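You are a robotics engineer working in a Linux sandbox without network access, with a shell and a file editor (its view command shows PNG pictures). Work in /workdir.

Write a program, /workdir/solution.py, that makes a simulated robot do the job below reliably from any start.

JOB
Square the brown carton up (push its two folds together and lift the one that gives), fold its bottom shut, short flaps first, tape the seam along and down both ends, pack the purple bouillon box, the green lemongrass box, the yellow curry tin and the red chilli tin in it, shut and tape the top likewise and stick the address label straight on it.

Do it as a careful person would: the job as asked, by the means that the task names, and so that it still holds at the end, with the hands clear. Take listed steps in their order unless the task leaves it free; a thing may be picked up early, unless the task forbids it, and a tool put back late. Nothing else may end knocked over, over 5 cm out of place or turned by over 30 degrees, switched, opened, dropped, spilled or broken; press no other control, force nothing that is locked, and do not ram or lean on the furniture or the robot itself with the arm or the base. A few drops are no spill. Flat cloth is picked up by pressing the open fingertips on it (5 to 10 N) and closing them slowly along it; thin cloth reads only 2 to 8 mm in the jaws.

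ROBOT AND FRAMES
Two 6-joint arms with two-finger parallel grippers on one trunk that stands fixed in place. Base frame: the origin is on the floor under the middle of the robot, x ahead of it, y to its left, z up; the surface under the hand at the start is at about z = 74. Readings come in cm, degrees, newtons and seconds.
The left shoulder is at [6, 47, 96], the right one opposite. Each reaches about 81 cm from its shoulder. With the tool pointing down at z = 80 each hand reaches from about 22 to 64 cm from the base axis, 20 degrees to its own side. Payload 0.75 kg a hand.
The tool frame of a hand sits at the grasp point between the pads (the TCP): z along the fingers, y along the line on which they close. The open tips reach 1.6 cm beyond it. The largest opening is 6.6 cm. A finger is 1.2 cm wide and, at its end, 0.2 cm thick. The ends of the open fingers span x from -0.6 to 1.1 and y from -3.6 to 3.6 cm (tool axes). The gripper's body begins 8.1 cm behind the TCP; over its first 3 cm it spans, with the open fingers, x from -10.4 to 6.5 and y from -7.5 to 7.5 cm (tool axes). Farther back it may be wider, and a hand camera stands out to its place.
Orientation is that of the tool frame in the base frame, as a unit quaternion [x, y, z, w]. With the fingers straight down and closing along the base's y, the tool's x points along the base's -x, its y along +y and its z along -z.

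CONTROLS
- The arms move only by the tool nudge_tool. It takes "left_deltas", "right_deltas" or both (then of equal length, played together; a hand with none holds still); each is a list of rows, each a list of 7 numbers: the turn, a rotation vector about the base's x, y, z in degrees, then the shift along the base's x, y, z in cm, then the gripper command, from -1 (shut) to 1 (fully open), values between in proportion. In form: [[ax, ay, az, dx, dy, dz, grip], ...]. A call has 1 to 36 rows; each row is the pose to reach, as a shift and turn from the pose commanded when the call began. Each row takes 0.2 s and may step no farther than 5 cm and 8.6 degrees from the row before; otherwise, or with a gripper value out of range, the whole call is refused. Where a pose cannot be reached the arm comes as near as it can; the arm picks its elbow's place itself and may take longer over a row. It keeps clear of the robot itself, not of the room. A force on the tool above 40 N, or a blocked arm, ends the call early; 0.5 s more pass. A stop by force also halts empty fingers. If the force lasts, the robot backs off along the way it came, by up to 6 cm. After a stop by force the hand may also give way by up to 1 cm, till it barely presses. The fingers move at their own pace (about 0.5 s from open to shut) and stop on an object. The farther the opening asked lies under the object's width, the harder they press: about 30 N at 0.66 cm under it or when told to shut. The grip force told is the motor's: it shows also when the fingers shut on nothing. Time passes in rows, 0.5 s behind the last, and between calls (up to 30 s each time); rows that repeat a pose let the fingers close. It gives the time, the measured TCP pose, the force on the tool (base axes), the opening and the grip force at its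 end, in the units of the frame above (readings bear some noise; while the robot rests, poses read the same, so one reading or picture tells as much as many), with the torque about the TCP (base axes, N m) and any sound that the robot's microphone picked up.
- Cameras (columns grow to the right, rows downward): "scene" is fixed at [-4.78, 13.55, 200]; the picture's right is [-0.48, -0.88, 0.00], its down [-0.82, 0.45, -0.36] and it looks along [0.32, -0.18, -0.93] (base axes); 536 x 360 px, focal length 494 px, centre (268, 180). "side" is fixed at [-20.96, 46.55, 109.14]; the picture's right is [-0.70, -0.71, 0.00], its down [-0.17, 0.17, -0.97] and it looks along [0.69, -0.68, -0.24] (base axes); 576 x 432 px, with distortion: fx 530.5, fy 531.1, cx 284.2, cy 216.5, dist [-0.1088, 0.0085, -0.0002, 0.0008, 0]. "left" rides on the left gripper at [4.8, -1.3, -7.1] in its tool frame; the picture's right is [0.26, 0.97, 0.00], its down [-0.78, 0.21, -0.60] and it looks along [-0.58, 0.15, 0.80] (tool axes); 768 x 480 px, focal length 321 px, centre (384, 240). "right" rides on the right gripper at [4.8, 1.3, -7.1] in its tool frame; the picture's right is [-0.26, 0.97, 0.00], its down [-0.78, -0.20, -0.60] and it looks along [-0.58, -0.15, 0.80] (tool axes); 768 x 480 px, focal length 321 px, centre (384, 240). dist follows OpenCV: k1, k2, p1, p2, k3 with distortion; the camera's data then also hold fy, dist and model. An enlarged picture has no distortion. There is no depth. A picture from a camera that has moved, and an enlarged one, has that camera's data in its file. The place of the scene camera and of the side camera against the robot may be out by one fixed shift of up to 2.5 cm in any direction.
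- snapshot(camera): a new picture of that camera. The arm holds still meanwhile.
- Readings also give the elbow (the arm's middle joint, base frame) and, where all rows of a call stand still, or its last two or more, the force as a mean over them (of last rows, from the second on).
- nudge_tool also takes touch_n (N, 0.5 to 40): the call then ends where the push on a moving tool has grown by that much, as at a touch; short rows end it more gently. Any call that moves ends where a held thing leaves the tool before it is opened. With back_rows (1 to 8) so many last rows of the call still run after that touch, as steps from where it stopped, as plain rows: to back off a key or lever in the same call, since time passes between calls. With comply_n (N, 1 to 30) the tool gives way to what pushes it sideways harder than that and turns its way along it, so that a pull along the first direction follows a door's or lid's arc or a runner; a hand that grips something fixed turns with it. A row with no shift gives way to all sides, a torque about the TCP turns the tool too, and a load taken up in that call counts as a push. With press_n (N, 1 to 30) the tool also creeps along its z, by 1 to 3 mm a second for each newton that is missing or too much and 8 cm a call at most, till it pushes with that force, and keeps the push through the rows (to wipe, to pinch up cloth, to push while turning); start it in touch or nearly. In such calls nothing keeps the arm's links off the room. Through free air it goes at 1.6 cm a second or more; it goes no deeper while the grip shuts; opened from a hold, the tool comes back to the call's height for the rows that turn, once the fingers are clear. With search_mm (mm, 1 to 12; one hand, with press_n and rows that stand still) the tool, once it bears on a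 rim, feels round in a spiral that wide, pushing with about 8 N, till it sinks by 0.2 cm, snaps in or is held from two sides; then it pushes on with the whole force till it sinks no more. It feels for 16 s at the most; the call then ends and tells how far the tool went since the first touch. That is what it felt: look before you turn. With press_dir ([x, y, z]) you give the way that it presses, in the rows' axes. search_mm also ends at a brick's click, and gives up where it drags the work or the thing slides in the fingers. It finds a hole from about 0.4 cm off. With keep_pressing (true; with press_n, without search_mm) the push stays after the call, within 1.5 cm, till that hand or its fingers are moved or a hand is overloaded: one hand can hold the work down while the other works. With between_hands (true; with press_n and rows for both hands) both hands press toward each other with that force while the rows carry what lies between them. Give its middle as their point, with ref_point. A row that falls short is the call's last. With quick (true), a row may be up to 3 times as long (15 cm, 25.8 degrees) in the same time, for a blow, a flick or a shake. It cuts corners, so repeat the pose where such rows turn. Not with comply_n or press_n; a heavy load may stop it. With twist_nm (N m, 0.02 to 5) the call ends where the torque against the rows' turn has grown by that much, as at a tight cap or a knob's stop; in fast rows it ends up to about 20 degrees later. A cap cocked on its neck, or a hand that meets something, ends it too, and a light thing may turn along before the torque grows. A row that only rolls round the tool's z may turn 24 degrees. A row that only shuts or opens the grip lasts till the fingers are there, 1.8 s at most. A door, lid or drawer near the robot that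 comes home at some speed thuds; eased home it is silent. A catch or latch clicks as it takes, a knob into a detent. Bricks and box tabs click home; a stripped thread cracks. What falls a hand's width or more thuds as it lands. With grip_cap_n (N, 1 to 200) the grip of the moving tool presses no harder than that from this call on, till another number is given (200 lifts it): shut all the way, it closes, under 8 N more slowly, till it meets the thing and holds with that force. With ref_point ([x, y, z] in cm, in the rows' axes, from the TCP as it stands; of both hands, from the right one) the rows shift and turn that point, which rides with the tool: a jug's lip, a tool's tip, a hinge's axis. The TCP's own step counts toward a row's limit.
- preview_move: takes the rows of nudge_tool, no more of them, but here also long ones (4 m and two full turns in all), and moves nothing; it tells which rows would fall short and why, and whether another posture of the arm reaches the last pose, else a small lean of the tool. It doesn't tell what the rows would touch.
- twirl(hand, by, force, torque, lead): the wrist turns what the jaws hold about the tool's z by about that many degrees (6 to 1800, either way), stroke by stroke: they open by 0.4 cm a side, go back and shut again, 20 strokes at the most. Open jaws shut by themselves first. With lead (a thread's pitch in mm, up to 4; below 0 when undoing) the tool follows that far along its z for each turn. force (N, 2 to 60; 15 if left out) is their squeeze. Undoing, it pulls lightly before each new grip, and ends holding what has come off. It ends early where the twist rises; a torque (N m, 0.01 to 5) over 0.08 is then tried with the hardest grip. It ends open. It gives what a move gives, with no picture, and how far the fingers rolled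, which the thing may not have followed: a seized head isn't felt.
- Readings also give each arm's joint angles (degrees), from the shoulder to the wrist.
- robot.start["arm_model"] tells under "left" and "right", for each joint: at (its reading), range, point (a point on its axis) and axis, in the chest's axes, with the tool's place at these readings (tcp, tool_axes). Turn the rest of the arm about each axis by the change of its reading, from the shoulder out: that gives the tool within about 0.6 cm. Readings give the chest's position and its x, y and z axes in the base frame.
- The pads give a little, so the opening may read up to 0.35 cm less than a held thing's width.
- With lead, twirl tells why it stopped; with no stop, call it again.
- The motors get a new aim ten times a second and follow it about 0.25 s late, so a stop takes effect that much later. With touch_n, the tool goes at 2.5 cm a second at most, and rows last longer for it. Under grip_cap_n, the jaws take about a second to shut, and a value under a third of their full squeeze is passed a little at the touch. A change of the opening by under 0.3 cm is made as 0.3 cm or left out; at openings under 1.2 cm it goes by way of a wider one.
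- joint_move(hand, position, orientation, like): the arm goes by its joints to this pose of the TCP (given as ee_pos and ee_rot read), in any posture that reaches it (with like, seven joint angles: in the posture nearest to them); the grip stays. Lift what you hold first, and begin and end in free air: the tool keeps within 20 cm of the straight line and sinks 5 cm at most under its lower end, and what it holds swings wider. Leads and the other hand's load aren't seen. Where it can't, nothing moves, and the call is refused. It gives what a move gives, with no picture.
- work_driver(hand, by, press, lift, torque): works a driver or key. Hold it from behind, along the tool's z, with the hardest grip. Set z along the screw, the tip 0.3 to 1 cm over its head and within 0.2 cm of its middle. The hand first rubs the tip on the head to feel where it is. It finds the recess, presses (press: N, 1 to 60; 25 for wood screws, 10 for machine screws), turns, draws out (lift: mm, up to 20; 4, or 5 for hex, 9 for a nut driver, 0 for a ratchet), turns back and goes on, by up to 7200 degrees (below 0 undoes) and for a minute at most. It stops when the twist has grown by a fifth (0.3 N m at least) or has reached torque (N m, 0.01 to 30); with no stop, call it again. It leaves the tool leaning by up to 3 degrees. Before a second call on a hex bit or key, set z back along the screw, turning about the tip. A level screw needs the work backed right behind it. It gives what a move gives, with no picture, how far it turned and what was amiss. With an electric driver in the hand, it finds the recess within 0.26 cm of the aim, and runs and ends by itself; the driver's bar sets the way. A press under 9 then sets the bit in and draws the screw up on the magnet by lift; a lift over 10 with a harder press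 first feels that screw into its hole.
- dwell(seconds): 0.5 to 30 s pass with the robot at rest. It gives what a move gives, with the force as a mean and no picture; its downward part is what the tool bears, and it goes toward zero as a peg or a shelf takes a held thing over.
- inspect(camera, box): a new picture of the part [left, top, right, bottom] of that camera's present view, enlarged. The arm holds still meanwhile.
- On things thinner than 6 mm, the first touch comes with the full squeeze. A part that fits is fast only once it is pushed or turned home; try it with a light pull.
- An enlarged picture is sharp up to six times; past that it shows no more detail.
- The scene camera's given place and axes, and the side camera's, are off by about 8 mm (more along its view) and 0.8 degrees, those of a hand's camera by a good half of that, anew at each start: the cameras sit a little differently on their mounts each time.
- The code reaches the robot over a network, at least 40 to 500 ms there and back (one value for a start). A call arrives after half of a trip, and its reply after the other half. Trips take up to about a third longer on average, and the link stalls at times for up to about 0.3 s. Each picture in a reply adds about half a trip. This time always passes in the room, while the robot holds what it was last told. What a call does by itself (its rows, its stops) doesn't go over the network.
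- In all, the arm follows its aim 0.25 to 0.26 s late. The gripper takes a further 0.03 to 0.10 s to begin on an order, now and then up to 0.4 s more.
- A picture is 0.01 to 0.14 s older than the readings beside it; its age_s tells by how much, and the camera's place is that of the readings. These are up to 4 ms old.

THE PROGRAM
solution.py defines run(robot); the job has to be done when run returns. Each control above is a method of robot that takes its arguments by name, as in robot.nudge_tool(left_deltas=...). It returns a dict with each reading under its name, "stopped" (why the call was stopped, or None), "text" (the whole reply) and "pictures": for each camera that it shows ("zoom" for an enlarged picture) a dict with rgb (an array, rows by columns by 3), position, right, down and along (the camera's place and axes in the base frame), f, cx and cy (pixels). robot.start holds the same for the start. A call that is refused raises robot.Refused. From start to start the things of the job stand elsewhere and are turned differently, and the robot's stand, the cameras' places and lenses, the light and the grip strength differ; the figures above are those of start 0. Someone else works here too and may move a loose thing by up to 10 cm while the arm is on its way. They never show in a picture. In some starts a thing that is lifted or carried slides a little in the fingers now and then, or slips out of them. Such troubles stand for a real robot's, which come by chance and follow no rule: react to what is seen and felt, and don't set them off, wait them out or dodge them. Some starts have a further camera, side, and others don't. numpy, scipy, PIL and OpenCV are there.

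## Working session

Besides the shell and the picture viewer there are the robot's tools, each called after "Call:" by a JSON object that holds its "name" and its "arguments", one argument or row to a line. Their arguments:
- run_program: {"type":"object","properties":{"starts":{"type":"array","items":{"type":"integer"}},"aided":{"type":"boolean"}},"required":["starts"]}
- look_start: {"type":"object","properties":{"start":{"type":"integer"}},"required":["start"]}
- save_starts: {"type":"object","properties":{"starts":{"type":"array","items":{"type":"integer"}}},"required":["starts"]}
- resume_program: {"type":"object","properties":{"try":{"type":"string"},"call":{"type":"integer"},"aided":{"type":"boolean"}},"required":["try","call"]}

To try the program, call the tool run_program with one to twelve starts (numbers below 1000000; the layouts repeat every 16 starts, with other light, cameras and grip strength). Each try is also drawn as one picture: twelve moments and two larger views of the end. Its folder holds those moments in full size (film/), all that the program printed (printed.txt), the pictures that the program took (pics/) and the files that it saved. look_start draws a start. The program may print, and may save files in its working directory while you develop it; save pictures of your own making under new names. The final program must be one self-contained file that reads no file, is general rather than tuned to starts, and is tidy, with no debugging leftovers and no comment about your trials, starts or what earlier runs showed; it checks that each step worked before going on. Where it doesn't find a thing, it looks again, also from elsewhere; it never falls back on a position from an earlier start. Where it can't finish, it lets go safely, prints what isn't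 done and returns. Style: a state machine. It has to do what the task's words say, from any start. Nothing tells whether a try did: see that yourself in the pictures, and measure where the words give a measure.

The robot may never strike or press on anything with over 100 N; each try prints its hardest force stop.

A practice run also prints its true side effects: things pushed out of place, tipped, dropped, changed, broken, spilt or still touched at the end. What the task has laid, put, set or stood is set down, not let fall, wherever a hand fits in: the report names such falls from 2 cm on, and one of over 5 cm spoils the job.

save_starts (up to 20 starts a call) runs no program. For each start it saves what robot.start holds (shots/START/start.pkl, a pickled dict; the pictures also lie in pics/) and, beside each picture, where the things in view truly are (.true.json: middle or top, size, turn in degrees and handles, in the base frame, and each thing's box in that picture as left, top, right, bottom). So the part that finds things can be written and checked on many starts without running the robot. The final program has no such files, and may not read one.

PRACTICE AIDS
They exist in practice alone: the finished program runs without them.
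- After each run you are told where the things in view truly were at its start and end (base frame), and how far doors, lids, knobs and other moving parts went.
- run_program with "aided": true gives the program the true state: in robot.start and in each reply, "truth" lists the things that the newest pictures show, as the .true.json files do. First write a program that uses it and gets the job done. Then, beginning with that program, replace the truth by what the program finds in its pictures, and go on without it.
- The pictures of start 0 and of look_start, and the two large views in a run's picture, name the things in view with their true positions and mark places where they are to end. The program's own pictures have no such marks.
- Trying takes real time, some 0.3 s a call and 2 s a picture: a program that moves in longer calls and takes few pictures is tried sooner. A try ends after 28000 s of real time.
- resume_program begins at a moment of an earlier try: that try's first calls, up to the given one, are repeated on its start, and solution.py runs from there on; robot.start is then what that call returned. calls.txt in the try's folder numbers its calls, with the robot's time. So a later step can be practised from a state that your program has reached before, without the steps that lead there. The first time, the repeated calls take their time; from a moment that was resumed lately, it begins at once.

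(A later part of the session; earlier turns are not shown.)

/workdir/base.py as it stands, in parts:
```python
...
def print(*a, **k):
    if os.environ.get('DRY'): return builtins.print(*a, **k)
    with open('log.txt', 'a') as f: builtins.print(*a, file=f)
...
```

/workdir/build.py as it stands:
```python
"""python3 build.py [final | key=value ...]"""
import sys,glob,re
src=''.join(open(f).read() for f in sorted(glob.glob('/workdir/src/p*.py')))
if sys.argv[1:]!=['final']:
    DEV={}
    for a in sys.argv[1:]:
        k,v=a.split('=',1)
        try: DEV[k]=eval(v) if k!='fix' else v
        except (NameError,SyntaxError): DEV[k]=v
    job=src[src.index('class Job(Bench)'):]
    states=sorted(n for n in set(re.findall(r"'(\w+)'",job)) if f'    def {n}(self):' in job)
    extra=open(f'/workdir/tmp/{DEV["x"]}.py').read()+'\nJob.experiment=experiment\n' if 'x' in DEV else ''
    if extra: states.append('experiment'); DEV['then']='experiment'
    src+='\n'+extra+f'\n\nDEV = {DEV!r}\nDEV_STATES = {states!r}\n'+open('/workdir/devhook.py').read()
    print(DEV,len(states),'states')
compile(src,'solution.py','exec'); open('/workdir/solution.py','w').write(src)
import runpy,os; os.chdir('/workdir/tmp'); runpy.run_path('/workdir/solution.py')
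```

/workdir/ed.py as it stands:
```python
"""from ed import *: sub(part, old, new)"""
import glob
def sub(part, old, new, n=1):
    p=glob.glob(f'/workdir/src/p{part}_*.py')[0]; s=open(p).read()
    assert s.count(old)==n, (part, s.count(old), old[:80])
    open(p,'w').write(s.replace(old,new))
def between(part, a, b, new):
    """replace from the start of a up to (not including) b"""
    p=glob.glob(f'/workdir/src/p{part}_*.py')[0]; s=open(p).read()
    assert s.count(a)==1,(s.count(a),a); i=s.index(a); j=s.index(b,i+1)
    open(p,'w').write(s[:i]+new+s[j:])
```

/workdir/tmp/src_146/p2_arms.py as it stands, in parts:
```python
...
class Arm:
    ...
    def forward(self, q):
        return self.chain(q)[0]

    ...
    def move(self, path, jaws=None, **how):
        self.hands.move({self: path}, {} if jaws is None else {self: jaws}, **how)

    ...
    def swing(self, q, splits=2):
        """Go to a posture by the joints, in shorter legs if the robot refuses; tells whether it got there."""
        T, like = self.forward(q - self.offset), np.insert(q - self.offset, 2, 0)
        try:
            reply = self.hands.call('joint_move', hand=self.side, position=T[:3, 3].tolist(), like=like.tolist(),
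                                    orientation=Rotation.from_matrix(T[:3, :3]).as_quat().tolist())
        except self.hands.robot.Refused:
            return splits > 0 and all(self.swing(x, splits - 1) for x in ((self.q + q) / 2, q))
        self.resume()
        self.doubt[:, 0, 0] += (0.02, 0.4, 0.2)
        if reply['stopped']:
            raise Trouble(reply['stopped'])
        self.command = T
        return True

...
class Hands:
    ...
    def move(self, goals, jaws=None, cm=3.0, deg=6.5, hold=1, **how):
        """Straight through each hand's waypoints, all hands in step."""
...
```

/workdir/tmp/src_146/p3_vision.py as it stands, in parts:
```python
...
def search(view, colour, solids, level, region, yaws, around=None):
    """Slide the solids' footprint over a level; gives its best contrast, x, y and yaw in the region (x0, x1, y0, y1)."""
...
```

```bash
cd /workdir; for r in 146_start136 146_start152; do grep -B7 -A3 "STOP" runs/$r/log.txt | cut -c1-190; echo; done; grep -B8 -A4 "^!! return_gun" runs/146_start141/log.txt | cut -c1-220; grep -B3 "^!! fetch_gun" runs/146_start140/log.txt | cut -c1-220
```

```text
346 495s take:1197<pack:2171 nudge R2 tip[35.4 9.8 78.2] lag[0.2 0.1 0.3] a0 F[-5 -9 0] w6.55
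347 496s take:1197<pack:2171 nudge R2 tip[35.9 10.1 79.4] lag[-0.1 -0 -0.4] a0 F[-3 -6 2] w6.55
348 498s take:1201<pack:2171 nudge R5 tip[35.9 10.1 76.3] lag[-0.2 -0.1 -0.7] a0 F[1 2 2] w6.55
349 499s take:1201<pack:2171 nudge R3 tip[35.9 10 74.4] lag[-0.2 0 -0.4] a0 F[5 8 8] w6.57
350 501s take:1204<pack:2171 nudge R4 tip[35.4 10.3 74.4] lag[0.3 -0.3 -0.4] a1 F[1 3 5] w4.91
351 503s take:1212<pack:2171 nudge R4 tip[35.8 9.9 79.5] lag[-0.1 0.1 0.5] a0 F[1 3 -5] w4.91
352 pack:2180 joint_move REFUSED it found no way there; nothing moved
352 505s pack:2180 joint R0 tip[39.4 10.4 87.7] q[58 54 40 7 63 1] STOP stopped (right hand): the force on the tool passed its limit at 40 N (the readings are from after the stop); the comma
    pack:2180 goto:379 travel:371 <genexpr>:371 <genexpr>:371 swing:362 <genexpr>:362 swing:366
353 505s inspe scene
354 505s snaps left
355 505s snaps right
      truth front[45.9 -9.2 79.2] yaw -46.0 tilt 90 mid[ 40.5 -14.8  79.2] b-23 f-25 l-0 sq87
!! pack: stopped (right hand): the force on the tool passed its limit at 40 N (the readings are from after the stop); the commanded pose is now the measured one
356 507s set_down:1226<let_go:1345 joint R0 tip[22.6 11.1 89.3] q[67 43 58 22 65 -11] STOP stopped (right hand): the force on the tool passed its limit at 40 N (the readings are from after t
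!! while letting go: stopped (right hand): the force on the tool passed its limit at 40 N (the readings are from after the stop); the commanded pose is now the measured one
357 508s set_down:1226<let_go:1345 joint R0 tip[14 3.5 101.1] q[74 22 69 18 79 17]
358 510s set_down:1226<let_go:1345 joint R0 tip[35.4 9.7 79.4] q[62 63 35 3 70 -14]

346 554s take:1196<pack:2171 nudge R2 tip[35.6 9.5 78.8] lag[-0.1 -0 -0.1] a0 F[-4 -8 1] w6.60
347 555s take:1197<pack:2171 nudge R2 tip[35.5 9.3 78.4] lag[0 0.2 0.2] a1 F[-1 -4 0] w6.60
348 556s take:1197<pack:2171 nudge R2 tip[35.6 9.6 78.9] lag[-0.1 -0 -0 ] a0 F[3 5 2] w6.60
349 558s take:1201<pack:2171 nudge R4 tip[35.5 9.6 76.1] lag[-0 -0 -0.1] a0 F[-1 -1 3] w6.60
350 559s take:1201<pack:2171 nudge R3 tip[35.4 9.6 74.7] lag[0.1 0 -0.1] a0 F[0 -1 3] w6.60
351 562s take:1204<pack:2171 nudge R4 tip[35.4 9.5 74.4] lag[0.1 0.1 0.2] a0 F[-3 -7 2] w4.91
352 563s take:1212<pack:2171 nudge R4 tip[35.5 9.5 80 ] lag[-0 0.1 0.6] a1 F[1 4 -6] w4.91
353 565s pack:2180 joint R0 tip[36.5 11.5 89.6] q[61 56 31 6 71 37] STOP stopped (right hand): the force on the tool passed its limit at 40 N (the readings are from after the stop); the comm
    pack:2180 goto:379 travel:371 <genexpr>:371 <genexpr>:371 swing:366
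354 565s inspe scene
355 565s snaps left
356 565s snaps right
      truth front[45.9 -8.8 79.2] yaw -47.0 tilt 90 mid[ 40.5 -14.2  79.2] b-24 f-25 l-0 sq87
!! pack: stopped (right hand): the force on the tool passed its limit at 40 N (the readings are from after the stop); the commanded pose is now the measured one
357 568s set_down:1226<let_go:1345 joint R0 tip[27.8 8.5 90.6] q[69 48 41 -1 82 59] STOP stopped (right hand): the force on the tool passed its limit at 50 N (the readings are from after the
!! while letting go: stopped (right hand): the force on the tool passed its limit at 50 N (the readings are from after the stop); the commanded pose is now the measured one
358 569s set_down:1226<let_go:1345 joint R0 tip[35.4 9 79.4] q[64 61 38 -5 69 21]
359 571s set_down:1228<let_go:1345 nudge R6 tip[35.4 9.3 74.5] lag[0 0.2 -0 ] a1 F[-2 -4 2] w4.93

771 1068s park:1066<return_gun:1949 joint L0 tip[32.7 69.6 104.5] q[-39 -24 120 -2 50 -1]
772 1076s lay_gun:1940<return_gun:1951 nudge R36 tip[44 -50.9 115.2] lag[-0.2 0.1 0.2] a0 F[9 0 3] w2.18
773 1079s lay_gun:1940<return_gun:1951 nudge R26 tip[43.3 -54.6 115.3] lag[6.5 -6.6 -16.9] a72 F[2 -0 2] w0.00 | heard: thud, thud STOP stopped in row 9 (right hand): the held thing left the tool; the commanded pose is n
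    return_gun:1951 lay_gun:1940 move:330 move:442 play:423
774 1079s inspe scene
775 1079s snaps left
776 1079s snaps right
      truth front[46.7 -8.9 79.2] yaw -41.0 tilt 90 
!! return_gun: stopped in row 9 (right hand): the held thing left the tool; the commanded pose is now the measured one
777 1081s clear:1332<let_go:1347 nudge R2 tip[43.3 -54.6 115.4] lag[0 0 -0.2] a0 F[1 1 -4] w2.51
778 1082s clear:1332<let_go:1347 nudge L2 tip[32.6 69.5 104.4] lag[-0 0 -0.1] a0 F[2 1 -2] w6.60
779 1084s park:1066<let_go:1347 joint R0 tip[32.8 -69 104.6] q[-40 -24 120 2 52 -1]
== find_gun at call 779 t 1084 cpu 96
257 340s snaps left
258 340s snaps right
      truth front[ 33.7 -21.   86.6] yaw -42.0 tilt 90 mid[ 39.  -15.5  86.6] b88 f88 l95 r94 sq87
!! fetch_gun: stopped in row 5 (right hand): the held thing left the tool; the commanded pose is now the measured one
--
727 951s snaps left
728 951s snaps right
      truth front[45.7 -7.4 79.2] yaw -42.0 tilt 90 mid[ 40.8 -13.3  79.2] b88 f88 l90 r96 sq87
!! fetch_gun: stopped in row 5 (right hand): the held thing left the tool; the commanded pose is now the measured one
```

```bash
cd /workdir && for f in runs/139*/log.txt runs/14[156]*/log.txt; do grep -H " joint [RL]0" $f; done | python3 -c "
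import sys,re,numpy as np,collections
C=collections.defaultdict(list)
for l in sys.stdin:
    m=re.search(r's (\S+) joint ([RL])0 tip\[(.*?)\] q\[(.*?)\]',l)
    if m:
        q=[float(x) for x in m.group(4).split()]
        if q[2]<46: C[re.sub(r':\d+','',m.group(1))+m.group(2)].append((l[5:17].replace('_start','/'),int(q[2]),'STOP' in l))
for k,v in C.items(): print(k,len(v),sorted(x[1] for x in v))
print([x for x in C['take<packR'] if x[1]<39])
"; grep -A3 "take:1212<pack:2171 nudge" runs/146_start168/log.txt | cut -c1-150 | head -8;  grep -A3 "take:1211<pack:2166 nudge" runs/145_start120/log.txt | cut -c1-150 | head -5
```

```text
calibrateL 65 [32, 33, 34, 34, 34, 34, 34, 34, 34, 34, 34, 35, 35, 36, 36, 36, 36, 36, 36, 36, 37, 37, 37, 37, 37, 38, 38, 38, 38, 39, 39, 39, 39, 39, 40, 40, 40, 40, 41, 41, 41, 41, 42, 42, 42, 42, 42, 43, 43, 43, 43, 44, 44, 44, 44, 44, 44, 44, 45, 45, 45, 45, 45, 45, 45]
short_flapsR 24 [40, 41, 41, 41, 42, 43, 43, 43, 43, 44, 44, 44, 44, 44, 44, 44, 45, 45, 45, 45, 45, 45, 45, 45]
take<packR 62 [36, 36, 37, 37, 37, 37, 39, 39, 39, 39, 39, 40, 40, 40, 40, 40, 40, 40, 41, 41, 41, 41, 41, 41, 41, 41, 41, 42, 42, 42, 42, 42, 42, 42, 43, 43, 43, 43, 43, 43, 43, 43, 44, 44, 44, 44, 44, 44, 44, 45, 45, 45, 45, 45, 45, 45, 45, 45, 45, 45, 45, 45]
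take<make_roomL 12 [36, 37, 39, 41, 41, 43, 43, 43, 44, 44, 44, 45]
take<packL 7 [35, 38, 40, 41, 41, 45, 45]
calibrateR 14 [33, 34, 34, 35, 35, 36, 38, 40, 40, 41, 41, 43, 44, 44]
set_down<make_roomL 2 [39, 45]
stand_upL 8 [36, 40, 42, 44, 44, 44, 45, 45]
set_down<make_roomR 3 [42, 42, 42]
take<make_roomR 2 [42, 43]
packR 2 [31, 40]
set_down<let_goR 3 [35, 38, 41]
[('139/110', 36, False), ('139/114', 37, False), ('141/130', 37, False), ('145/142', 36, False), ('146/136', 37, False), ('146/136', 37, False)]
345 493s take:1212<pack:2171 nudge R4 tip[34.6 9.6 80.3] lag[0.2 -0 0.6] a1 F[2 4 -6] w4.91
346 495s pack:2180 joint R0 tip[30.1 -3.3 127.8] q[76 4 60 -38 70 82]
347 497s pack:2180 joint R0 tip[40.1 -15.1 93.8] q[50 25 77 -14 81 100]
348 497s see_box:1120<pack:2182 inspe scene
--
403 560s take:1212<pack:2171 nudge R4 tip[32.3 10.5 81 ] lag[-0.1 0.3 -0 ] a0 F[2 6 -4] w4.29
404 561s pack:2180 joint R0 tip[31.1 3.9 99.8] q[64 30 58 -2 74 -36]
405 563s pack:2180 joint R0 tip[40.3 -14.7 92.9] q[37 26 76 14 80 -97]
437 629s take:1211<pack:2166 nudge R4 tip[35.2 9.4 80.9] lag[0.1 0.4 0.1] a1 F[1 0 -4] w4.94
438 632s pack:2175 joint R0 tip[28.8 -7.9 119.1] q[66 2 64 -12 84 -18]
439 634s pack:2175 joint R0 tip[39.7 -14.8 93.7] q[50 24 78 -14 80 98]
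440 634s see_box:1119<pack:2177 inspe scene
--
```

```bash
cd /workdir && python3 - <<'EOF'
from ed import *
sub(2,'''        """Go to a posture by the joints, in shorter legs if the robot refuses; tells whether it got there."""
''','''        """Go to a posture by the joints, in shorter legs if the robot refuses; tells whether it got there.
        A nearly straight arm reads a brisk start as a great force, so it is first bent slowly."""
        if self.q[2] < 43 < q[2] and self.q[4] * q[4] > 0:
            share = min(1, (50 - self.q[2]) / (q[2] - self.q[2]))
            self.move([self.forward(self.q + (q - self.q) * share * k / 5) for k in range(1, 6)], cm=2.5, loaded=True)
''')
EOF
python3 build.py && cp -r src tmp/src_147; rm -rf runs/13[7-9]_*/pics runs/14[0-4]_*/pics
```

```text
{} 20 states
```

Call:
{"name": "run_program", "arguments": {
  "starts": [148,149,150,151,152,153,154,155,156,157,158,159],
  "aided": true
}}

```text
start 148: the program ran to its end; ended at 1065 s after 735 calls; force stops 0; side effects: none; picture: runs/147_start148/film.png
truly, at the start (base frame, cm): brown carton middle [38.2, -7.2, 74.2], turned -80.0 degrees; purple bouillon box middle [37.1, 15.9, 75.6], turned -93.0 degrees; brown carton inside top [33.8, -8.0, 81.8], turned -80.0 degrees; green lemongrass box middle [35.2, 26.6, 75.7], turned -9.0 degrees; yellow curry tin middle [47.3, 11.6, 75.9], turned 154.0 degrees; red chilli tin middle [47.1, 21.9, 75.8], turned 43.0 degrees; address label middle [57.5, 16.6, 81.5], turned -80.0 degrees; brown carton left bottom flap middle [29.2, -5.3, 74.8], turned to 0.0 degrees (shut 90.0, open 0.0); brown carton front bottom flap middle [29.4, -8.8, 74.2], turned to 0.0 degrees (shut 90.0, open 0.0); brown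 carton left wall middle [37.5, -3.8, 74.8], turned to 2.0 degrees (shut 90.0, open 0.0); brown carton back bottom flap middle [32.1, -23.6, 75.1], turned to 0.0 degrees (shut 90.0, open 0.0); brown carton left top flap middle [45.9, -2.3, 74.8], turned to 0.0 degrees (shut 90.0, open 0.0); brown carton back wall middle [40.8, -22.0, 75.1], turned to 178.0 degrees (shut 90.0, open 0.0); brown carton front top flap middle [46.9, -5.7, 74.2], turned to 0.0 degrees (shut 90.0, open 0.0); blue toothpick holder middle [31.2, 38.5, 76.9], turned -90.0 degrees; brown carton back top flap middle [49.6, -20.4, 75.1], turned to 0.0 degrees (shut 90.0, open 0.0)
truly, at the end (base frame, cm): brown carton middle [47.9, -8.3, 79.2], turned -45.0 degrees; purple bouillon box middle [44.9, -11.6, 76.3], turned 136.0 degrees; brown carton inside top [42.5, -13.7, 74.8], turned -45.0 degrees; green lemongrass box middle [39.5, -16.1, 76.4], turned 135.0 degrees; yellow curry tin middle [45.4, -10.7, 79.8], turned -135.0 degrees; red chilli tin middle [40.3, -16.8, 79.9], turned -62.0 degrees; address label middle [45.1, -12.1, 84.6], turned -137.0 degrees; wooden leg middle [41.1, -69.4, 78.0], turned -90.0 degrees; wooden leg middle [41.1, -63.8, 78.0], turned -90.0 degrees; wooden leg middle [41.1, -75.0, 78.0], turned -90.0 degrees; green dip pot middle [31.2, 62.2, 75.8], turned -90.0 degrees; wooden leg middle [41.1, -58.2, 78.0], turned -90.0 degrees; thumb nut middle [34.1, -67.5, 74.6], turned -90.0 degrees; snuffer lid middle [32.1, -75.4, 75.1], turned -90.0 degrees; thumb nut middle [34.1, -61.9, 74.6], turned -90.0 degrees; broth cup lid middle [38.4, 58.0, 75.4], turned -90.0 degrees
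truly, parts that move: brown carton left bottom flap turns from 90 (shut) to 0 (open) degrees: 0 at the start, 0 to 153.6 on the way, 89.7 at the end; brown carton front bottom flap turns from 90 (shut) to 0 (open) degrees: 0 at the start, -1.5 to 90.4 on the way, 90 at the end; brown carton left wall turns from 90 (shut) to 0 (open) degrees: 2 at the start, 2 to 135 on the way, 87.5 at the end; brown carton back bottom flap turns from 90 (shut) to 0 (open) degrees: 0 at the start, -28.3 to 90.5 on the way, 90 at the end; brown carton left top flap turns from 90 (shut) to 0 (open) degrees: 0 at the start, 0 to 139 on the way, 90 at the end; brown carton back wall turns from 90 (shut) to 0 (open) degrees: 178 at the start, 45 to 178 on the way, 92.5 at the end; brown carton front top flap turns from 90 (shut) to 0 (open) degrees: 0 at the start, -52 to 90.4 on the way, 90.3 at the end; brown carton back top flap turns from 90 (shut) to 0 (open) degrees: 0 at the start, -54.2 to 90.4 on the way, 90.3 at the end
The carton is packed, taped and labelled.

start 149: the program ran to its end; ended at 1138 s after 823 calls; force stops 0; side effects: none; picture: runs/147_start149/film.png
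truly, at the start (base frame, cm): brown carton middle [37.3, -12.5, 74.2], turned -80.0 degrees; purple bouillon box middle [39.0, 12.4, 75.6], turned 7.0 degrees; brown carton inside top [32.9, -13.3, 81.8], turned -80.0 degrees; green lemongrass box middle [26.5, 11.8, 75.7], turned 120.0 degrees; yellow curry tin middle [43.1, 4.2, 75.9], turned -90.0 degrees; red chilli tin middle [56.9, -12.1, 75.8], turned -135.0 degrees; address label middle [57.0, 12.3, 81.5], turned -114.0 degrees; blue toothpick holder middle [26.2, 28.5, 76.9], turned -90.0 degrees; brown carton left bottom flap middle [28.3, -10.5, 74.8], turned to 0.0 degrees (shut 90.0, open 0.0); brown carton left wall middle [36.7, -9.1, 74.8], turned to 2.0 degrees (shut 90.0, open 0.0); brown carton front bottom flap middle [28.5, -14.1, 74.2], turned to 0.0 degrees (shut 90.0, open 0.0); black pepper shaker middle [33.4, 31.5, 76.8], turned -90.0 degrees; brown carton back bottom flap middle [31.2, -28.8, 75.1], turned to 0.0 degrees (shut 90.0, open 0.0); brown carton left top flap middle [45.0, -7.6, 74.8], turned to 0.0 degrees (shut 90.0, open 0.0); brown carton back wall middle [39.9, -27.3, 75.1], turned to 178.0 degrees (shut 90.0, open 0.0); brown carton front top flap middle [46.0, -11.0, 74.2], turned to 0.0 degrees (shut 90.0, open 0.0)
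truly, at the end (base frame, cm): brown carton middle [48.3, -7.7, 79.2], turned -43.0 degrees; purple bouillon box middle [45.5, -10.7, 76.3], turned 140.0 degrees; brown carton inside top [43.0, -13.3, 74.8], turned -43.0 degrees; green lemongrass box middle [41.1, -16.5, 76.4], turned 135.0 degrees; yellow curry tin middle [46.8, -10.2, 79.8], turned 168.0 degrees; red chilli tin middle [41.0, -16.5, 79.9], turned -2.0 degrees; address label middle [45.2, -11.5, 84.5], turned -133.0 degrees; wooden leg middle [36.1, -68.2, 78.0], turned -90.0 degrees; wooden leg middle [36.1, -73.8, 78.0], turned -90.0 degrees; wooden leg middle [36.1, -79.4, 78.0], turned -90.0 degrees; thumb nut middle [29.1, -66.3, 74.6], turned -90.0 degrees; thumb nut middle [29.1, -71.9, 74.6], turned -90.0 degrees; wooden leg middle [36.1, -85.0, 78.0], turned -90.0 degrees; thumb nut middle [29.1, -77.5, 74.6], turned -90.0 degrees; green dip pot middle [26.2, 52.2, 75.8], turned -90.0 degrees; steel drip dish middle [49.6, -68.5, 75.0], turned -90.0 degrees
truly, parts that move: brown carton left bottom flap turns from 90 (shut) to 0 (open) degrees: 0 at the start, 0 to 157.7 on the way, 89.7 at the end; brown carton left wall turns from 90 (shut) to 0 (open) degrees: 2 at the start, 2 to 135 on the way, 87.5 at the end; brown carton front bottom flap turns from 90 (shut) to 0 (open) degrees: 0 at the start, -1.1 to 90.4 on the way, 90 at the end; brown carton back bottom flap turns from 90 (shut) to 0 (open) degrees: 0 at the start, -27.5 to 90.5 on the way, 90 at the end; brown carton left top flap turns from 90 (shut) to 0 (open) degrees: 0 at the start, 0 to 153.2 on the way, 91.4 at the end; brown carton back wall turns from 90 (shut) to 0 (open) degrees: 178 at the start, 45 to 178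 on the way, 92.5 at the end; brown carton front top flap turns from 90 (shut) to 0 (open) degrees: 0 at the start, -52.5 to 90.4 on the way, 90.4 at the end; brown carton right bottom flap turns from 90 (shut) to 0 (open) degrees: -0 at the start, -0.8 to 157.6 on the way, 89.7 at the end
The carton is packed, taped and labelled.

start 150: the program ran to its end; ended at 177 s after 153 calls; force stops 0; side effects: none; picture: runs/147_start150/film.png
truly, at the start (base frame, cm): brown carton middle [37.5, -5.0, 74.2], turned -102.0 degrees; purple bouillon box middle [31.8, 18.1, 75.6], turned 37.0 degrees; brown carton inside top [33.2, -4.1, 81.8], turned -102.0 degrees; green lemongrass box middle [44.8, 26.2, 75.7], turned -152.0 degrees; yellow curry tin middle [45.3, 13.7, 75.9], turned 52.0 degrees; red chilli tin middle [55.3, 8.2, 75.8], turned 130.0 degrees; address label middle [60.6, 20.3, 81.5], turned -89.0 degrees; brown carton back wall middle [34.4, -19.7, 75.1], turned to 178.0 degrees (shut 90.0, open 0.0); brown carton back bottom flap middle [25.7, -17.9, 75.1], turned to 0.0 degrees (shut 90.0, open 0.0); brown carton left wall middle [38.2, -1.6, 74.8], turned to 2.0 degrees (shut 90.0, open 0.0); brown carton front bottom flap middle [28.8, -3.2, 74.2], turned to 0.0 degrees (shut 90.0, open 0.0); brown carton left bottom flap middle [29.9, 0.1, 74.8], turned to 0.0 degrees (shut 90.0, open 0.0); brown carton back top flap middle [43.1, -21.5, 75.1], turned to 0.0 degrees (shut 90.0, open 0.0); blue toothpick holder middle [26.2, 38.5, 76.9], turned -90.0 degrees; brown carton front top flap middle [46.2, -6.9, 74.2], turned to 0.0 degrees (shut 90.0, open 0.0); brown carton left top flap middle [46.6, -3.3, 74.8], turned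 to 0.0 degrees (shut 90.0, open 0.0)
truly, at the end (base frame, cm): brown carton middle [37.5, -5.0, 74.2], turned -102.0 degrees; purple bouillon box middle [31.8, 18.1, 75.6], turned 37.0 degrees; brown carton inside top [33.2, -4.1, 81.8], turned -102.0 degrees; green lemongrass box middle [44.8, 26.2, 75.7], turned -152.0 degrees; yellow curry tin middle [45.3, 13.7, 75.9], turned 52.0 degrees; red chilli tin middle [61.1, 0.6, 75.8], turned 130.0 degrees; address label middle [60.6, 20.3, 81.5], turned -89.0 degrees; wooden leg middle [36.1, -69.4, 78.0], turned -90.0 degrees; wooden leg middle [36.1, -63.8, 78.0], turned -90.0 degrees; wooden leg middle [36.1, -75.0, 78.0], turned -90.0 degrees; wooden leg middle [36.1, -58.2, 78.0], turned -90.0 degrees; thumb nut middle [29.1, -67.5, 74.6], turned -90.0 degrees; green dip pot middle [26.2, 62.2, 75.8], turned -90.0 degrees; thumb nut middle [29.1, -61.9, 74.6], turned -90.0 degrees; snuffer lid middle [27.1, -75.4, 75.1], turned -90.0 degrees; broth cup lid middle [33.4, 58.0, 75.4], turned -90.0 degrees
truly, parts that move: brown carton back wall turns from 90 (shut) to 0 (open) degrees: 178 at the start, 178 to 178 on the way, 178 at the end; brown carton back bottom flap turns from 90 (shut) to 0 (open) degrees: 0 at the start, 0 to 0 on the way, 0 at the end; brown carton left wall turns from 90 (shut) to 0 (open) degrees: 2 at the start, 2 to 2 on the way, 2 at the end; brown carton front bottom flap turns from 90 (shut) to 0 (open) degrees: 0 at the start, 0 to 0 on the way, 0 at the end; brown carton left bottom flap turns from 90 (shut) to 0 (open) degrees: 0 at the start, 0 to 0 on the way, 0 at the end; brown carton back top flap turns from 90 (shut) to 0 (open) degrees: 0 at the start, 0 to 0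 on the way, 0 at the end; brown carton front top flap turns from 90 (shut) to 0 (open) degrees: 0 at the start, 0 to 0 on the way, 0 at the end; brown carton left top flap turns from 90 (shut) to 0 (open) degrees: 0 at the start, 0 to 0 on the way, 0 at the end
make_room: the red chilli tin is not where it was
make_room: no free place for the goods
make_room: no free place for the goods
make_room: no free place for the goods
make_room: no free place for the goods
make_room: no free place for the goods
Not done: square the carton, fold its bottom, tape its bottom, pack the goods, fold its top, tape its top, stick the label on.

start 151: the program ran to its end; ended at 1184 s after 818 calls; force stops 0; side effects: none; picture: runs/147_start151/film.png
truly, at the start (base frame, cm): brown carton middle [49.2, -17.8, 74.2], turned -107.0 degrees; purple bouillon box middle [26.9, -7.8, 75.6], turned 107.0 degrees; brown carton inside top [45.0, -16.4, 81.8], turned -107.0 degrees; green lemongrass box middle [26.4, 12.0, 75.7], turned -57.0 degrees; yellow curry tin middle [42.3, 2.2, 75.9], turned -106.0 degrees; red chilli tin middle [44.3, 13.0, 75.8], turned 22.0 degrees; address label middle [55.7, 8.0, 81.5], turned -66.0 degrees; brown carton back bottom flap middle [36.3, -29.4, 75.1], turned to 0.0 degrees (shut 90.0, open 0.0); brown carton back wall middle [44.8, -32.1, 75.1], turned to 178.0 degrees (shut 90.0, open 0.0); brown carton right bottom flap middle [35.6, -32.9, 74.4], turned to -0.0 degrees (shut 90.0, open 0.0); brown carton front bottom flap middle [40.8, -15.1, 74.2], turned to 0.0 degrees (shut 90.0, open 0.0); brown carton left bottom flap middle [42.2, -11.9, 74.8], turned to 0.0 degrees (shut 90.0, open 0.0); brown carton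 left wall middle [50.3, -14.4, 74.8], turned to 2.0 degrees (shut 90.0, open 0.0); brown carton back top flap middle [53.3, -34.7, 75.1], turned to 0.0 degrees (shut 90.0, open 0.0); blue toothpick holder middle [26.2, 28.5, 76.9], turned -90.0 degrees; brown carton front top flap middle [57.7, -20.4, 74.2], turned to 0.0 degrees (shut 90.0, open 0.0)
truly, at the end (base frame, cm): brown carton middle [50.7, -11.9, 79.2], turned -49.0 degrees; purple bouillon box middle [48.0, -14.5, 76.3], turned 131.0 degrees; brown carton inside top [45.0, -16.9, 74.8], turned -49.0 degrees; green lemongrass box middle [42.9, -19.7, 76.4], turned -47.0 degrees; yellow curry tin middle [48.8, -13.9, 79.8], turned 21.0 degrees; red chilli tin middle [42.9, -19.7, 79.9], turned -68.0 degrees; address label middle [47.3, -15.4, 84.6], turned -140.0 degrees; wooden leg middle [36.1, -68.2, 78.0], turned -90.0 degrees; wooden leg middle [36.1, -73.8, 78.0], turned -90.0 degrees; wooden leg middle [36.1, -79.4, 78.0], turned -90.0 degrees; thumb nut middle [29.1, -71.9, 74.6], turned -90.0 degrees; thumb nut middle [29.1, -66.3, 74.6], turned -90.0 degrees; wooden leg middle [36.1, -85.0, 78.0], turned -90.0 degrees; snuffer lid middle [27.1, -85.4, 75.1], turned -90.0 degrees; steel drip dish middle [49.6, -68.5, 75.0], turned -90.0 degrees; red tape gun middle [42.4, -50.8, 76.9], turned 0.0 degrees
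truly, parts that move: brown carton back bottom flap turns from 90 (shut) to 0 (open) degrees: 0 at the start, -25.8 to 90.4 on the way, 90 at the end; brown carton back wall turns from 90 (shut) to 0 (open) degrees: 178 at the start, 45 to 178 on the way, 92.5 at the end; brown carton right bottom flap turns from 90 (shut) to 0 (open) degrees: -0 at the start, -0.1 to 157.1 on the way, 89.7 at the end; brown carton front bottom flap turns from 90 (shut) to 0 (open) degrees: 0 at the start, -1.5 to 90.3 on the way, 90 at the end; brown carton left bottom flap turns from 90 (shut) to 0 (open) degrees: 0 at the start, 0 to 152.5 on the way, 89.7 at the end; brown carton left wall turns from 90 (shut) to 0 (open) degrees: 2 at the start, 2 to 135 on the way, 87.5 at the end; brown carton back top flap turns from 90 (shut) to 0 (open) degrees: 0 at the start, -53 to 90.4 on the way, 90.3 at the end; brown carton front top flap turns from 90 (shut) to 0 (open) degrees: 0 at the start, -53.1 to 90.4 on the way, 90.4 at the end
make_room: the yellow curry tin is not where it was
stand_up: the back flap is not between the fingers
pack: the purple bouillon box is not where it was
The carton is packed, taped and labelled.

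start 152: the program ran to its end; ended at 1078 s after 689 calls; force stops 0; side effects: none; picture: runs/147_start152/film.png
truly, at the start (base frame, cm): brown carton middle [43.1, -2.4, 74.2], turned -76.0 degrees; purple bouillon box middle [36.5, 14.4, 75.6], turned 177.0 degrees; brown carton inside top [38.8, -3.4, 81.8], turned -76.0 degrees; green lemongrass box middle [39.8, 23.9, 75.7], turned 159.0 degrees; yellow curry tin middle [52.4, 16.5, 75.9], turned -108.0 degrees; red chilli tin middle [52.5, 27.1, 75.8], turned 156.0 degrees; address label middle [62.8, 21.5, 81.5], turned -105.0 degrees; brown carton front bottom flap middle [34.5, -4.5, 74.2], turned to 0.0 degrees (shut 90.0, open 0.0); brown carton left bottom flap middle [34.1, -1.0, 74.8], turned to 0.0 degrees (shut 90.0, open 0.0); brown carton back bottom flap middle [38.0, -19.0, 75.1], turned to 0.0 degrees (shut 90.0, open 0.0); brown carton left wall middle [42.3, 1.0, 74.8], turned to 2.0 degrees (shut 90.0, open 0.0); brown carton back wall middle [46.6, -17.0, 75.1], turned to 178.0 degrees (shut 90.0, open 0.0); brown carton right bottom flap middle [39.2, -22.4, 74.4], turned to -0.0 degrees (shut 90.0, open 0.0); brown carton right wall middle [47.5, -20.4, 74.4], turned to 2.0 degrees (shut 90.0, open 0.0); brown carton left top flap middle [50.6, 3.0, 74.8], turned to 0.0 degrees (shut 90.0, open 0.0); brown carton front top flap middle [51.8, -0.3, 74.2], turned to 0.0 degrees (shut 90.0, open 0.0)
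truly, at the end (base frame, cm): brown carton middle [47.7, -8.3, 79.2], turned -46.0 degrees; purple bouillon box middle [45.8, -11.0, 76.3], turned -49.0 degrees; brown carton inside top [42.2, -13.6, 74.8], turned -46.0 degrees; green lemongrass box middle [40.2, -16.5, 76.4], turned -47.0 degrees; yellow curry tin middle [45.8, -10.3, 79.8], turned -34.0 degrees; red chilli tin middle [40.4, -16.3, 79.9], turned 47.0 degrees; address label middle [45.0, -11.9, 84.5], turned -135.0 degrees; green dip pot middle [36.2, 67.2, 75.8], turned -90.0 degrees; wooden leg middle [46.1, -70.0, 78.0], turned -90.0 degrees; wooden leg middle [46.1, -64.4, 78.0], turned -90.0 degrees; yellow dip pot middle [36.2, 58.5, 75.8], turned -90.0 degrees; wooden leg middle [46.1, -58.8, 78.0], turned -90.0 degrees; broth cup lid middle [43.4, 63.0, 75.4], turned -90.0 degrees; thumb nut middle [39.1, -56.9, 74.6], turned -90.0 degrees; white salt shaker middle [43.4, 54.0, 76.8], turned -90.0 degrees; wooden leg middle [46.1, -53.2, 78.0], turned -90.0 degrees
truly, parts that move: brown carton front bottom flap turns from 90 (shut) to 0 (open) degrees: 0 at the start, -0.8 to 90.5 on the way, 90 at the end; brown carton left bottom flap turns from 90 (shut) to 0 (open) degrees: 0 at the start, 0 to 160.2 on the way, 89.7 at the end; brown carton back bottom flap turns from 90 (shut) to 0 (open) degrees: 0 at the start, -27.7 to 90.4 on the way, 90 at the end; brown carton left wall turns from 90 (shut) to 0 (open) degrees: 2 at the start, 2 to 135 on the way, 87.5 at the end; brown carton back wall turns from 90 (shut) to 0 (open) degrees: 178 at the start, 45 to 178 on the way, 92.5 at the end; brown carton right bottom flap turns from 90 (shut) to 0 (open) degrees: -0 at the start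, -0.3 to 156.1 on the way, 89.7 at the end; brown carton right wall turns from 90 (shut) to 0 (open) degrees: 2 at the start, 2 to 89.3 on the way, 87.5 at the end; brown carton left top flap turns from 90 (shut) to 0 (open) degrees: 0 at the start, 0 to 155.5 on the way, 92.5 at the end
The carton is packed, taped and labelled.

start 153: the program ran to its end; ended at 1156 s after 792 calls; force stops 0; side effects: none; picture: runs/147_start153/film.png
truly, at the start (base frame, cm): purple bouillon box middle [27.0, -9.3, 75.6], turned -124.0 degrees; brown carton inside top [43.9, -11.6, 81.8], turned -102.0 degrees; green lemongrass box middle [29.4, 8.9, 75.7], turned 153.0 degrees; yellow curry tin middle [44.8, 7.2, 75.9], turned -115.0 degrees; red chilli tin middle [36.9, 17.5, 75.8], turned 82.0 degrees; address label middle [56.7, 9.0, 81.5], turned -103.0 degrees; brown carton back bottom flap middle [36.5, -25.3, 75.1], turned to 0.0 degrees (shut 90.0, open 0.0); brown carton right bottom flap middle [36.1, -28.8, 74.4], turned to -0.0 degrees (shut 90.0, open 0.0); brown carton back wall middle [45.2, -27.2, 75.1], turned to 178.0 degrees (shut 90.0, open 0.0); brown carton front bottom flap middle [39.6, -10.6, 74.2], turned to 0.0 degrees (shut 90.0, open 0.0); brown carton left bottom flap middle [40.7, -7.3, 74.8], turned to 0.0 degrees (shut 90.0, open 0.0); brown carton right wall middle [44.4, -30.6, 74.4], turned to 2.0 degrees (shut 90.0, open 0.0); brown carton left wall middle [49.0, -9.1, 74.8], turned to 2.0 degrees (shut 90.0, open 0.0); blue toothpick holder middle [26.2, 28.5, 76.9], turned -90.0 degrees; brown carton back top flap middle [53.9, -29.0, 75.1], turned to 0.0 degrees (shut 90.0, open 0.0); black pepper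 shaker middle [33.4, 31.5, 76.8], turned -90.0 degrees
truly, at the end (base frame, cm): brown carton middle [47.1, -9.0, 79.2], turned -47.0 degrees; purple bouillon box middle [43.6, -11.6, 76.3], turned -42.0 degrees; brown carton inside top [41.5, -14.2, 74.8], turned -47.0 degrees; green lemongrass box middle [39.4, -17.3, 76.4], turned -48.0 degrees; yellow curry tin middle [44.3, -10.9, 79.8], turned -42.0 degrees; red chilli tin middle [39.2, -16.7, 79.9], turned 155.0 degrees; address label middle [44.3, -12.4, 84.5], turned -137.0 degrees; wooden leg middle [36.1, -68.2, 78.0], turned -90.0 degrees; wooden leg middle [36.1, -73.8, 78.0], turned -90.0 degrees; wooden leg middle [36.1, -79.4, 78.0], turned -90.0 degrees; thumb nut middle [29.1, -66.3, 74.6], turned -90.0 degrees; thumb nut middle [29.1, -71.9, 74.6], turned -90.0 degrees; wooden leg middle [36.1, -85.0, 78.0], turned -90.0 degrees; thumb nut middle [29.1, -77.5, 74.6], turned -90.0 degrees; green dip pot middle [26.2, 52.2, 75.8], turned -90.0 degrees; snuffer lid middle [27.1, -85.4, 75.1], turned -90.0 degrees
truly, parts that move: brown carton back bottom flap turns from 90 (shut) to 0 (open) degrees: 0 at the start, -28.9 to 90.4 on the way, 90 at the end; brown carton right bottom flap turns from 90 (shut) to 0 (open) degrees: -0 at the start, -0.2 to 155.4 on the way, 89.7 at the end; brown carton back wall turns from 90 (shut) to 0 (open) degrees: 178 at the start, 45 to 178 on the way, 92.5 at the end; brown carton front bottom flap turns from 90 (shut) to 0 (open) degrees: 0 at the start, -2 to 90.5 on the way, 90 at the end; brown carton left bottom flap turns from 90 (shut) to 0 (open) degrees: 0 at the start, 0 to 159 on the way, 89.7 at the end; brown carton right wall turns from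 90 (shut) to 0 (open) degrees: 2 at the start, 2 to 135 on the way, 87.5 at the end; brown carton left wall turns from 90 (shut) to 0 (open) degrees: 2 at the start, 2 to 135 on the way, 87.5 at the end; brown carton back top flap turns from 90 (shut) to 0 (open) degrees: 0 at the start, -54 to 90.4 on the way, 90.3 at the end
pack: the green lemongrass box is not where it was
The carton is packed, taped and labelled.

start 154: the program ran to its end; ended at 1070 s after 708 calls; force stops 0; side effects: none; picture: runs/147_start154/film.png
truly, at the start (base frame, cm): brown carton middle [32.7, -17.0, 74.2], turned -61.0 degrees; purple bouillon box middle [28.0, 6.3, 75.6], turned -37.0 degrees; brown carton inside top [28.8, -19.2, 81.8], turned -61.0 degrees; green lemongrass box middle [30.4, 16.5, 75.7], turned 3.0 degrees; yellow curry tin middle [50.6, 1.6, 75.9], turned 10.0 degrees; red chilli tin middle [39.7, 4.4, 75.8], turned 39.0 degrees; address label middle [57.0, 13.5, 81.5], turned -88.0 degrees; brown carton back wall middle [39.9, -30.2, 75.1], turned to 178.0 degrees (shut 90.0, open 0.0); brown carton back top flap middle [47.7, -25.9, 75.1], turned to 0.0 degrees (shut 90.0, open 0.0); brown carton right top flap middle [49.0, -29.2, 74.4], turned to -0.0 degrees (shut 90.0, open 0.0); brown carton back bottom flap middle [32.1, -34.4, 75.1], turned to 0.0 degrees (shut 90.0, open 0.0); brown carton left top flap middle [38.5, -9.9, 74.8], turned to 0.0 degrees (shut 90.0, open 0.0); brown carton right bottom flap middle [34.1, -37.3, 74.4], turned to -0.0 degrees (shut 90.0, open 0.0); brown carton left wall middle [31.0, -13.9, 74.8], turned to 2.0 degrees (shut 90.0, open 0.0); brown carton front top flap middle [40.5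, -12.8, 74.2], turned to 0.0 degrees (shut 90.0, open 0.0); brown carton front bottom flap middle [24.9, -21.3, 74.2], turned to 0.0 degrees (shut 90.0, open 0.0)
truly, at the end (base frame, cm): brown carton middle [47.2, -7.6, 79.2], turned -43.0 degrees; purple bouillon box middle [44.7, -10.8, 76.3], turned -44.0 degrees; brown carton inside top [41.9, -13.3, 74.8], turned -43.0 degrees; green lemongrass box middle [39.5, -15.7, 76.4], turned 138.0 degrees; yellow curry tin middle [45.1, -9.5, 79.8], turned 110.0 degrees; red chilli tin middle [40.1, -16.1, 79.9], turned -66.0 degrees; address label middle [44.7, -11.6, 84.5], turned -132.0 degrees; wooden leg middle [36.1, -68.2, 78.0], turned -90.0 degrees; wooden leg middle [36.1, -73.8, 78.0], turned -90.0 degrees; wooden leg middle [36.1, -79.4, 78.0], turned -90.0 degrees; thumb nut middle [29.1, -66.3, 74.6], turned -90.0 degrees; thumb nut middle [29.1, -71.9, 74.6], turned -90.0 degrees; wooden leg middle [36.1, -85.0, 78.0], turned -90.0 degrees; thumb nut middle [29.1, -77.5, 74.6], turned -90.0 degrees; green dip pot middle [26.2, 52.2, 75.8], turned -90.0 degrees; red tape gun middle [39.8, -51.6, 76.9], turned 9.0 degrees
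truly, parts that move: brown carton back wall turns from 90 (shut) to 0 (open) degrees: 178 at the start, 45 to 178 on the way, 92.5 at the end; brown carton back top flap turns from 90 (shut) to 0 (open) degrees: 0 at the start, -53.6 to 90.4 on the way, 90.3 at the end; brown carton right top flap turns from 90 (shut) to 0 (open) degrees: -0 at the start, -0 to 157.2 on the way, 95.4 at the end; brown carton back bottom flap turns from 90 (shut) to 0 (open) degrees: 0 at the start, -31.2 to 90.4 on the way, 90 at the end; brown carton left top flap turns from 90 (shut) to 0 (open) degrees: 0 at the start, 0 to 152.9 on the way, 91.3 at the end; brown carton right bottom flap turns from 90 (shut) to 0 (open) degrees: -0 at the start, -0.3 to 156.2 on the way, 89.7 at the end; brown carton left wall turns from 90 (shut) to 0 (open) degrees: 2 at the start, 2 to 135 on the way, 87.5 at the end; brown carton front top flap turns from 90 (shut) to 0 (open) degrees: 0 at the start, -52.9 to 90.4 on the way, 90.4 at the end
The carton is packed, taped and labelled.

start 155: the program ran to its end; ended at 1062 s after 806 calls; force stops 0; side effects: none; picture: runs/147_start155/film.png
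truly, at the start (base frame, cm): brown carton middle [36.9, -10.5, 74.2], turned -75.0 degrees; purple bouillon box middle [36.1, 9.2, 75.6], turned -2.0 degrees; brown carton inside top [32.5, -11.6, 81.8], turned -75.0 degrees; green lemongrass box middle [32.8, 19.5, 75.7], turned -74.0 degrees; yellow curry tin middle [52.4, 10.1, 75.9], turned -25.0 degrees; red chilli tin middle [51.6, 21.8, 75.8], turned 17.0 degrees; address label middle [63.4, 15.3, 81.5], turned -101.0 degrees; blue toothpick holder middle [31.2, 33.5, 76.9], turned -90.0 degrees; brown carton left bottom flap middle [27.8, -9.2, 74.8], turned to 0.0 degrees (shut 90.0, open 0.0); brown carton left wall middle [36.0, -7.1, 74.8], turned to 2.0 degrees (shut 90.0, open 0.0); brown carton front bottom flap middle [28.3, -12.7, 74.2], turned to 0.0 degrees (shut 90.0, open 0.0); black pepper shaker middle [38.4, 36.5, 76.8], turned -90.0 degrees; brown carton back bottom flap middle [32.1, -27.2, 75.1], turned to 0.0 degrees (shut 90.0, open 0.0); brown carton back wall middle [40.7, -25.0, 75.1], turned to 178.0 degrees (shut 90.0, open 0.0); brown carton left top flap middle [44.2, -4.9, 74.8], turned to 0.0 degrees (shut 90.0, open 0.0); brown carton front top flap middle [45.5, -8.2, 74.2], turned to 0.0 degrees (shut 90.0, open 0.0)
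truly, at the end (base frame, cm): brown carton middle [46.8, -8.0, 79.2], turned -43.0 degrees; purple bouillon box middle [44.9, -10.8, 76.3], turned -51.0 degrees; brown carton inside top [41.5, -13.6, 74.8], turned -43.0 degrees; green lemongrass box middle [39.4, -16.1, 76.4], turned 138.0 degrees; yellow curry tin middle [44.8, -10.6, 79.8], turned -76.0 degrees; red chilli tin middle [39.0, -16.1, 79.9], turned 96.0 degrees; address label middle [44.2, -12.1, 84.5], turned -133.0 degrees; wooden leg middle [41.1, -68.8, 78.0], turned -90.0 degrees; wooden leg middle [41.1, -74.4, 78.0], turned -90.0 degrees; wooden leg middle [41.1, -63.2, 78.0], turned -90.0 degrees; wooden leg middle [41.1, -80.0, 78.0], turned -90.0 degrees; thumb nut middle [34.1, -66.9, 74.6], turned -90.0 degrees; thumb nut middle [34.1, -72.5, 74.6], turned -90.0 degrees; thumb nut middle [34.1, -61.3, 74.6], turned -90.0 degrees; green dip pot middle [31.2, 57.2, 75.8], turned -90.0 degrees; broth cup lid middle [38.4, 53.0, 75.4], turned -90.0 degrees
truly, parts that move: brown carton left bottom flap turns from 90 (shut) to 0 (open) degrees: 0 at the start, 0 to 154.2 on the way, 89.7 at the end; brown carton left wall turns from 90 (shut) to 0 (open) degrees: 2 at the start, 2 to 135 on the way, 87.5 at the end; brown carton front bottom flap turns from 90 (shut) to 0 (open) degrees: 0 at the start, -1.1 to 90.4 on the way, 90 at the end; brown carton back bottom flap turns from 90 (shut) to 0 (open) degrees: 0 at the start, -25.4 to 90.4 on the way, 90 at the end; brown carton back wall turns from 90 (shut) to 0 (open) degrees: 178 at the start, 45 to 178 on the way, 92.5 at the end; brown carton left top flap turns from 90 (shut) to 0 (open) degrees: 0 at the start, -0.1 to 153.5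 on the way, 91.7 at the end; brown carton front top flap turns from 90 (shut) to 0 (open) degrees: 0 at the start, -53.2 to 90.4 on the way, 90.4 at the end; brown carton right bottom flap turns from 90 (shut) to 0 (open) degrees: -0 at the start, -0.3 to 157.3 on the way, 89.7 at the end
fetch_gun: stopped in row 4 (right hand): the held thing left the tool; the commanded pose is now the measured one
pack: the green lemongrass box is not where it was
The carton is packed, taped and labelled.

start 156: the program ran to its end; ended at 911 s after 593 calls; force stops 0; side effects: none; picture: runs/147_start156/film.png
truly, at the start (base frame, cm): brown carton middle [44.7, -16.9, 74.2], turned -100.0 degrees; purple bouillon box middle [27.9, 3.5, 75.6], turned -11.0 degrees; brown carton inside top [40.3, -16.2, 81.8], turned -100.0 degrees; green lemongrass box middle [28.2, 14.9, 75.7], turned -58.0 degrees; yellow curry tin middle [42.8, 3.0, 75.9], turned -108.0 degrees; red chilli tin middle [41.8, 12.6, 75.8], turned 168.0 degrees; address label middle [52.9, 11.5, 81.5], turned -93.0 degrees; brown carton back wall middle [42.2, -31.7, 75.1], turned to 178.0 degrees (shut 90.0, open 0.0); brown carton back bottom flap middle [33.4, -30.2, 75.1], turned to 0.0 degrees (shut 90.0, open 0.0); brown carton right wall middle [41.6, -35.2, 74.4], turned to 2.0 degrees (shut 90.0, open 0.0); brown carton right bottom flap middle [33.2, -33.8, 74.4], turned to -0.0 degrees (shut 90.0, open 0.0); brown carton back top flap middle [50.9, -33.2, 75.1], turned to 0.0 degrees (shut 90.0, open 0.0); brown carton front bottom flap middle [35.9, -15.5, 74.2], turned to 0.0 degrees (shut 90.0, open 0.0); brown carton left wall middle [45.2, -13.5, 74.8],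 turned to 2.0 degrees (shut 90.0, open 0.0); brown carton left bottom flap middle [36.9, -12.1, 74.8], turned to 0.0 degrees (shut 90.0, open 0.0); brown carton right top flap middle [50.0, -36.6, 74.4], turned to -0.0 degrees (shut 90.0, open 0.0)
truly, at the end (base frame, cm): brown carton middle [32.4, -19.5, 86.6], turned -42.0 degrees; purple bouillon box middle [28.4, 3.6, 75.6], turned 30.0 degrees; brown carton inside top [37.6, -13.8, 91.1], turned -42.0 degrees; green lemongrass box middle [28.2, 14.9, 75.7], turned -58.0 degrees; yellow curry tin middle [41.6, 4.8, 75.9], turned -106.0 degrees; red chilli tin middle [41.8, 12.6, 75.8], turned 168.0 degrees; address label middle [52.9, 11.5, 81.5], turned -93.0 degrees; wooden leg middle [36.1, -68.2, 78.0], turned -90.0 degrees; wooden leg middle [36.1, -73.8, 78.0], turned -90.0 degrees; wooden leg middle [36.1, -79.4, 78.0], turned -90.0 degrees; thumb nut middle [29.1, -66.3, 74.6], turned -90.0 degrees; thumb nut middle [29.1, -71.9, 74.6], turned -90.0 degrees; wooden leg middle [36.1, -85.0, 78.0], turned -90.0 degrees; thumb nut middle [29.1, -77.5, 74.6], turned -90.0 degrees; green dip pot middle [26.2, 52.2, 75.8], turned -90.0 degrees; steel drip dish middle [49.6, -68.5, 75.0], turned -90.0 degrees
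truly, parts that move: brown carton back wall turns from 90 (shut) to 0 (open) degrees: 178 at the start, 45 to 178 on the way, 92.6 at the end; brown carton back bottom flap turns from 90 (shut) to 0 (open) degrees: 0 at the start, -17.2 to 90.5 on the way, 53.4 at the end; brown carton right wall turns from 90 (shut) to 0 (open) degrees: 2 at the start, 2 to 88.6 on the way, 87.4 at the end; brown carton right bottom flap turns from 90 (shut) to 0 (open) degrees: -0 at the start, -1 to 157.7 on the way, 95.5 at the end; brown carton back top flap turns from 90 (shut) to 0 (open) degrees: 0 at the start, -0.1 to 1.3 on the way, 0.5 at the end; brown carton front bottom flap turns from 90 (shut) to 0 (open) degrees: 0 at the start, -1.5 to 90.4 on the way, 53.2 at the end; brown carton left wall turns from 90 (shut) to 0 (open) degrees: 2 at the start, 2 to 135 on the way, 87.4 at the end; brown carton left bottom flap turns from 90 (shut) to 0 (open) degrees: 0 at the start, 0 to 152.1 on the way, 91.9 at the end
make_room: stopped in row 4 (left hand): the held thing left the tool; the commanded pose is now the measured one
while letting go: lost the yellow curry tin
while letting go: lost the yellow curry tin
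hang_gun: stopped in row 6 (right hand): the held thing left the tool; the commanded pose is now the measured one
fetch_gun: did not find the tape gun
fetch_gun: did not find the tape gun
fetch_gun: did not find the tape gun
fetch_gun: did not find the tape gun
fetch_gun: did not find the tape gun
fetch_gun: did not find the tape gun
Not done: tape its bottom, pack the goods, fold its top, tape its top, stick the label on, put the gun back.

start 157: the program ran to its end; ended at 1394 s after 799 calls; force stops 0; side effects: none; picture: runs/147_start157/film.png
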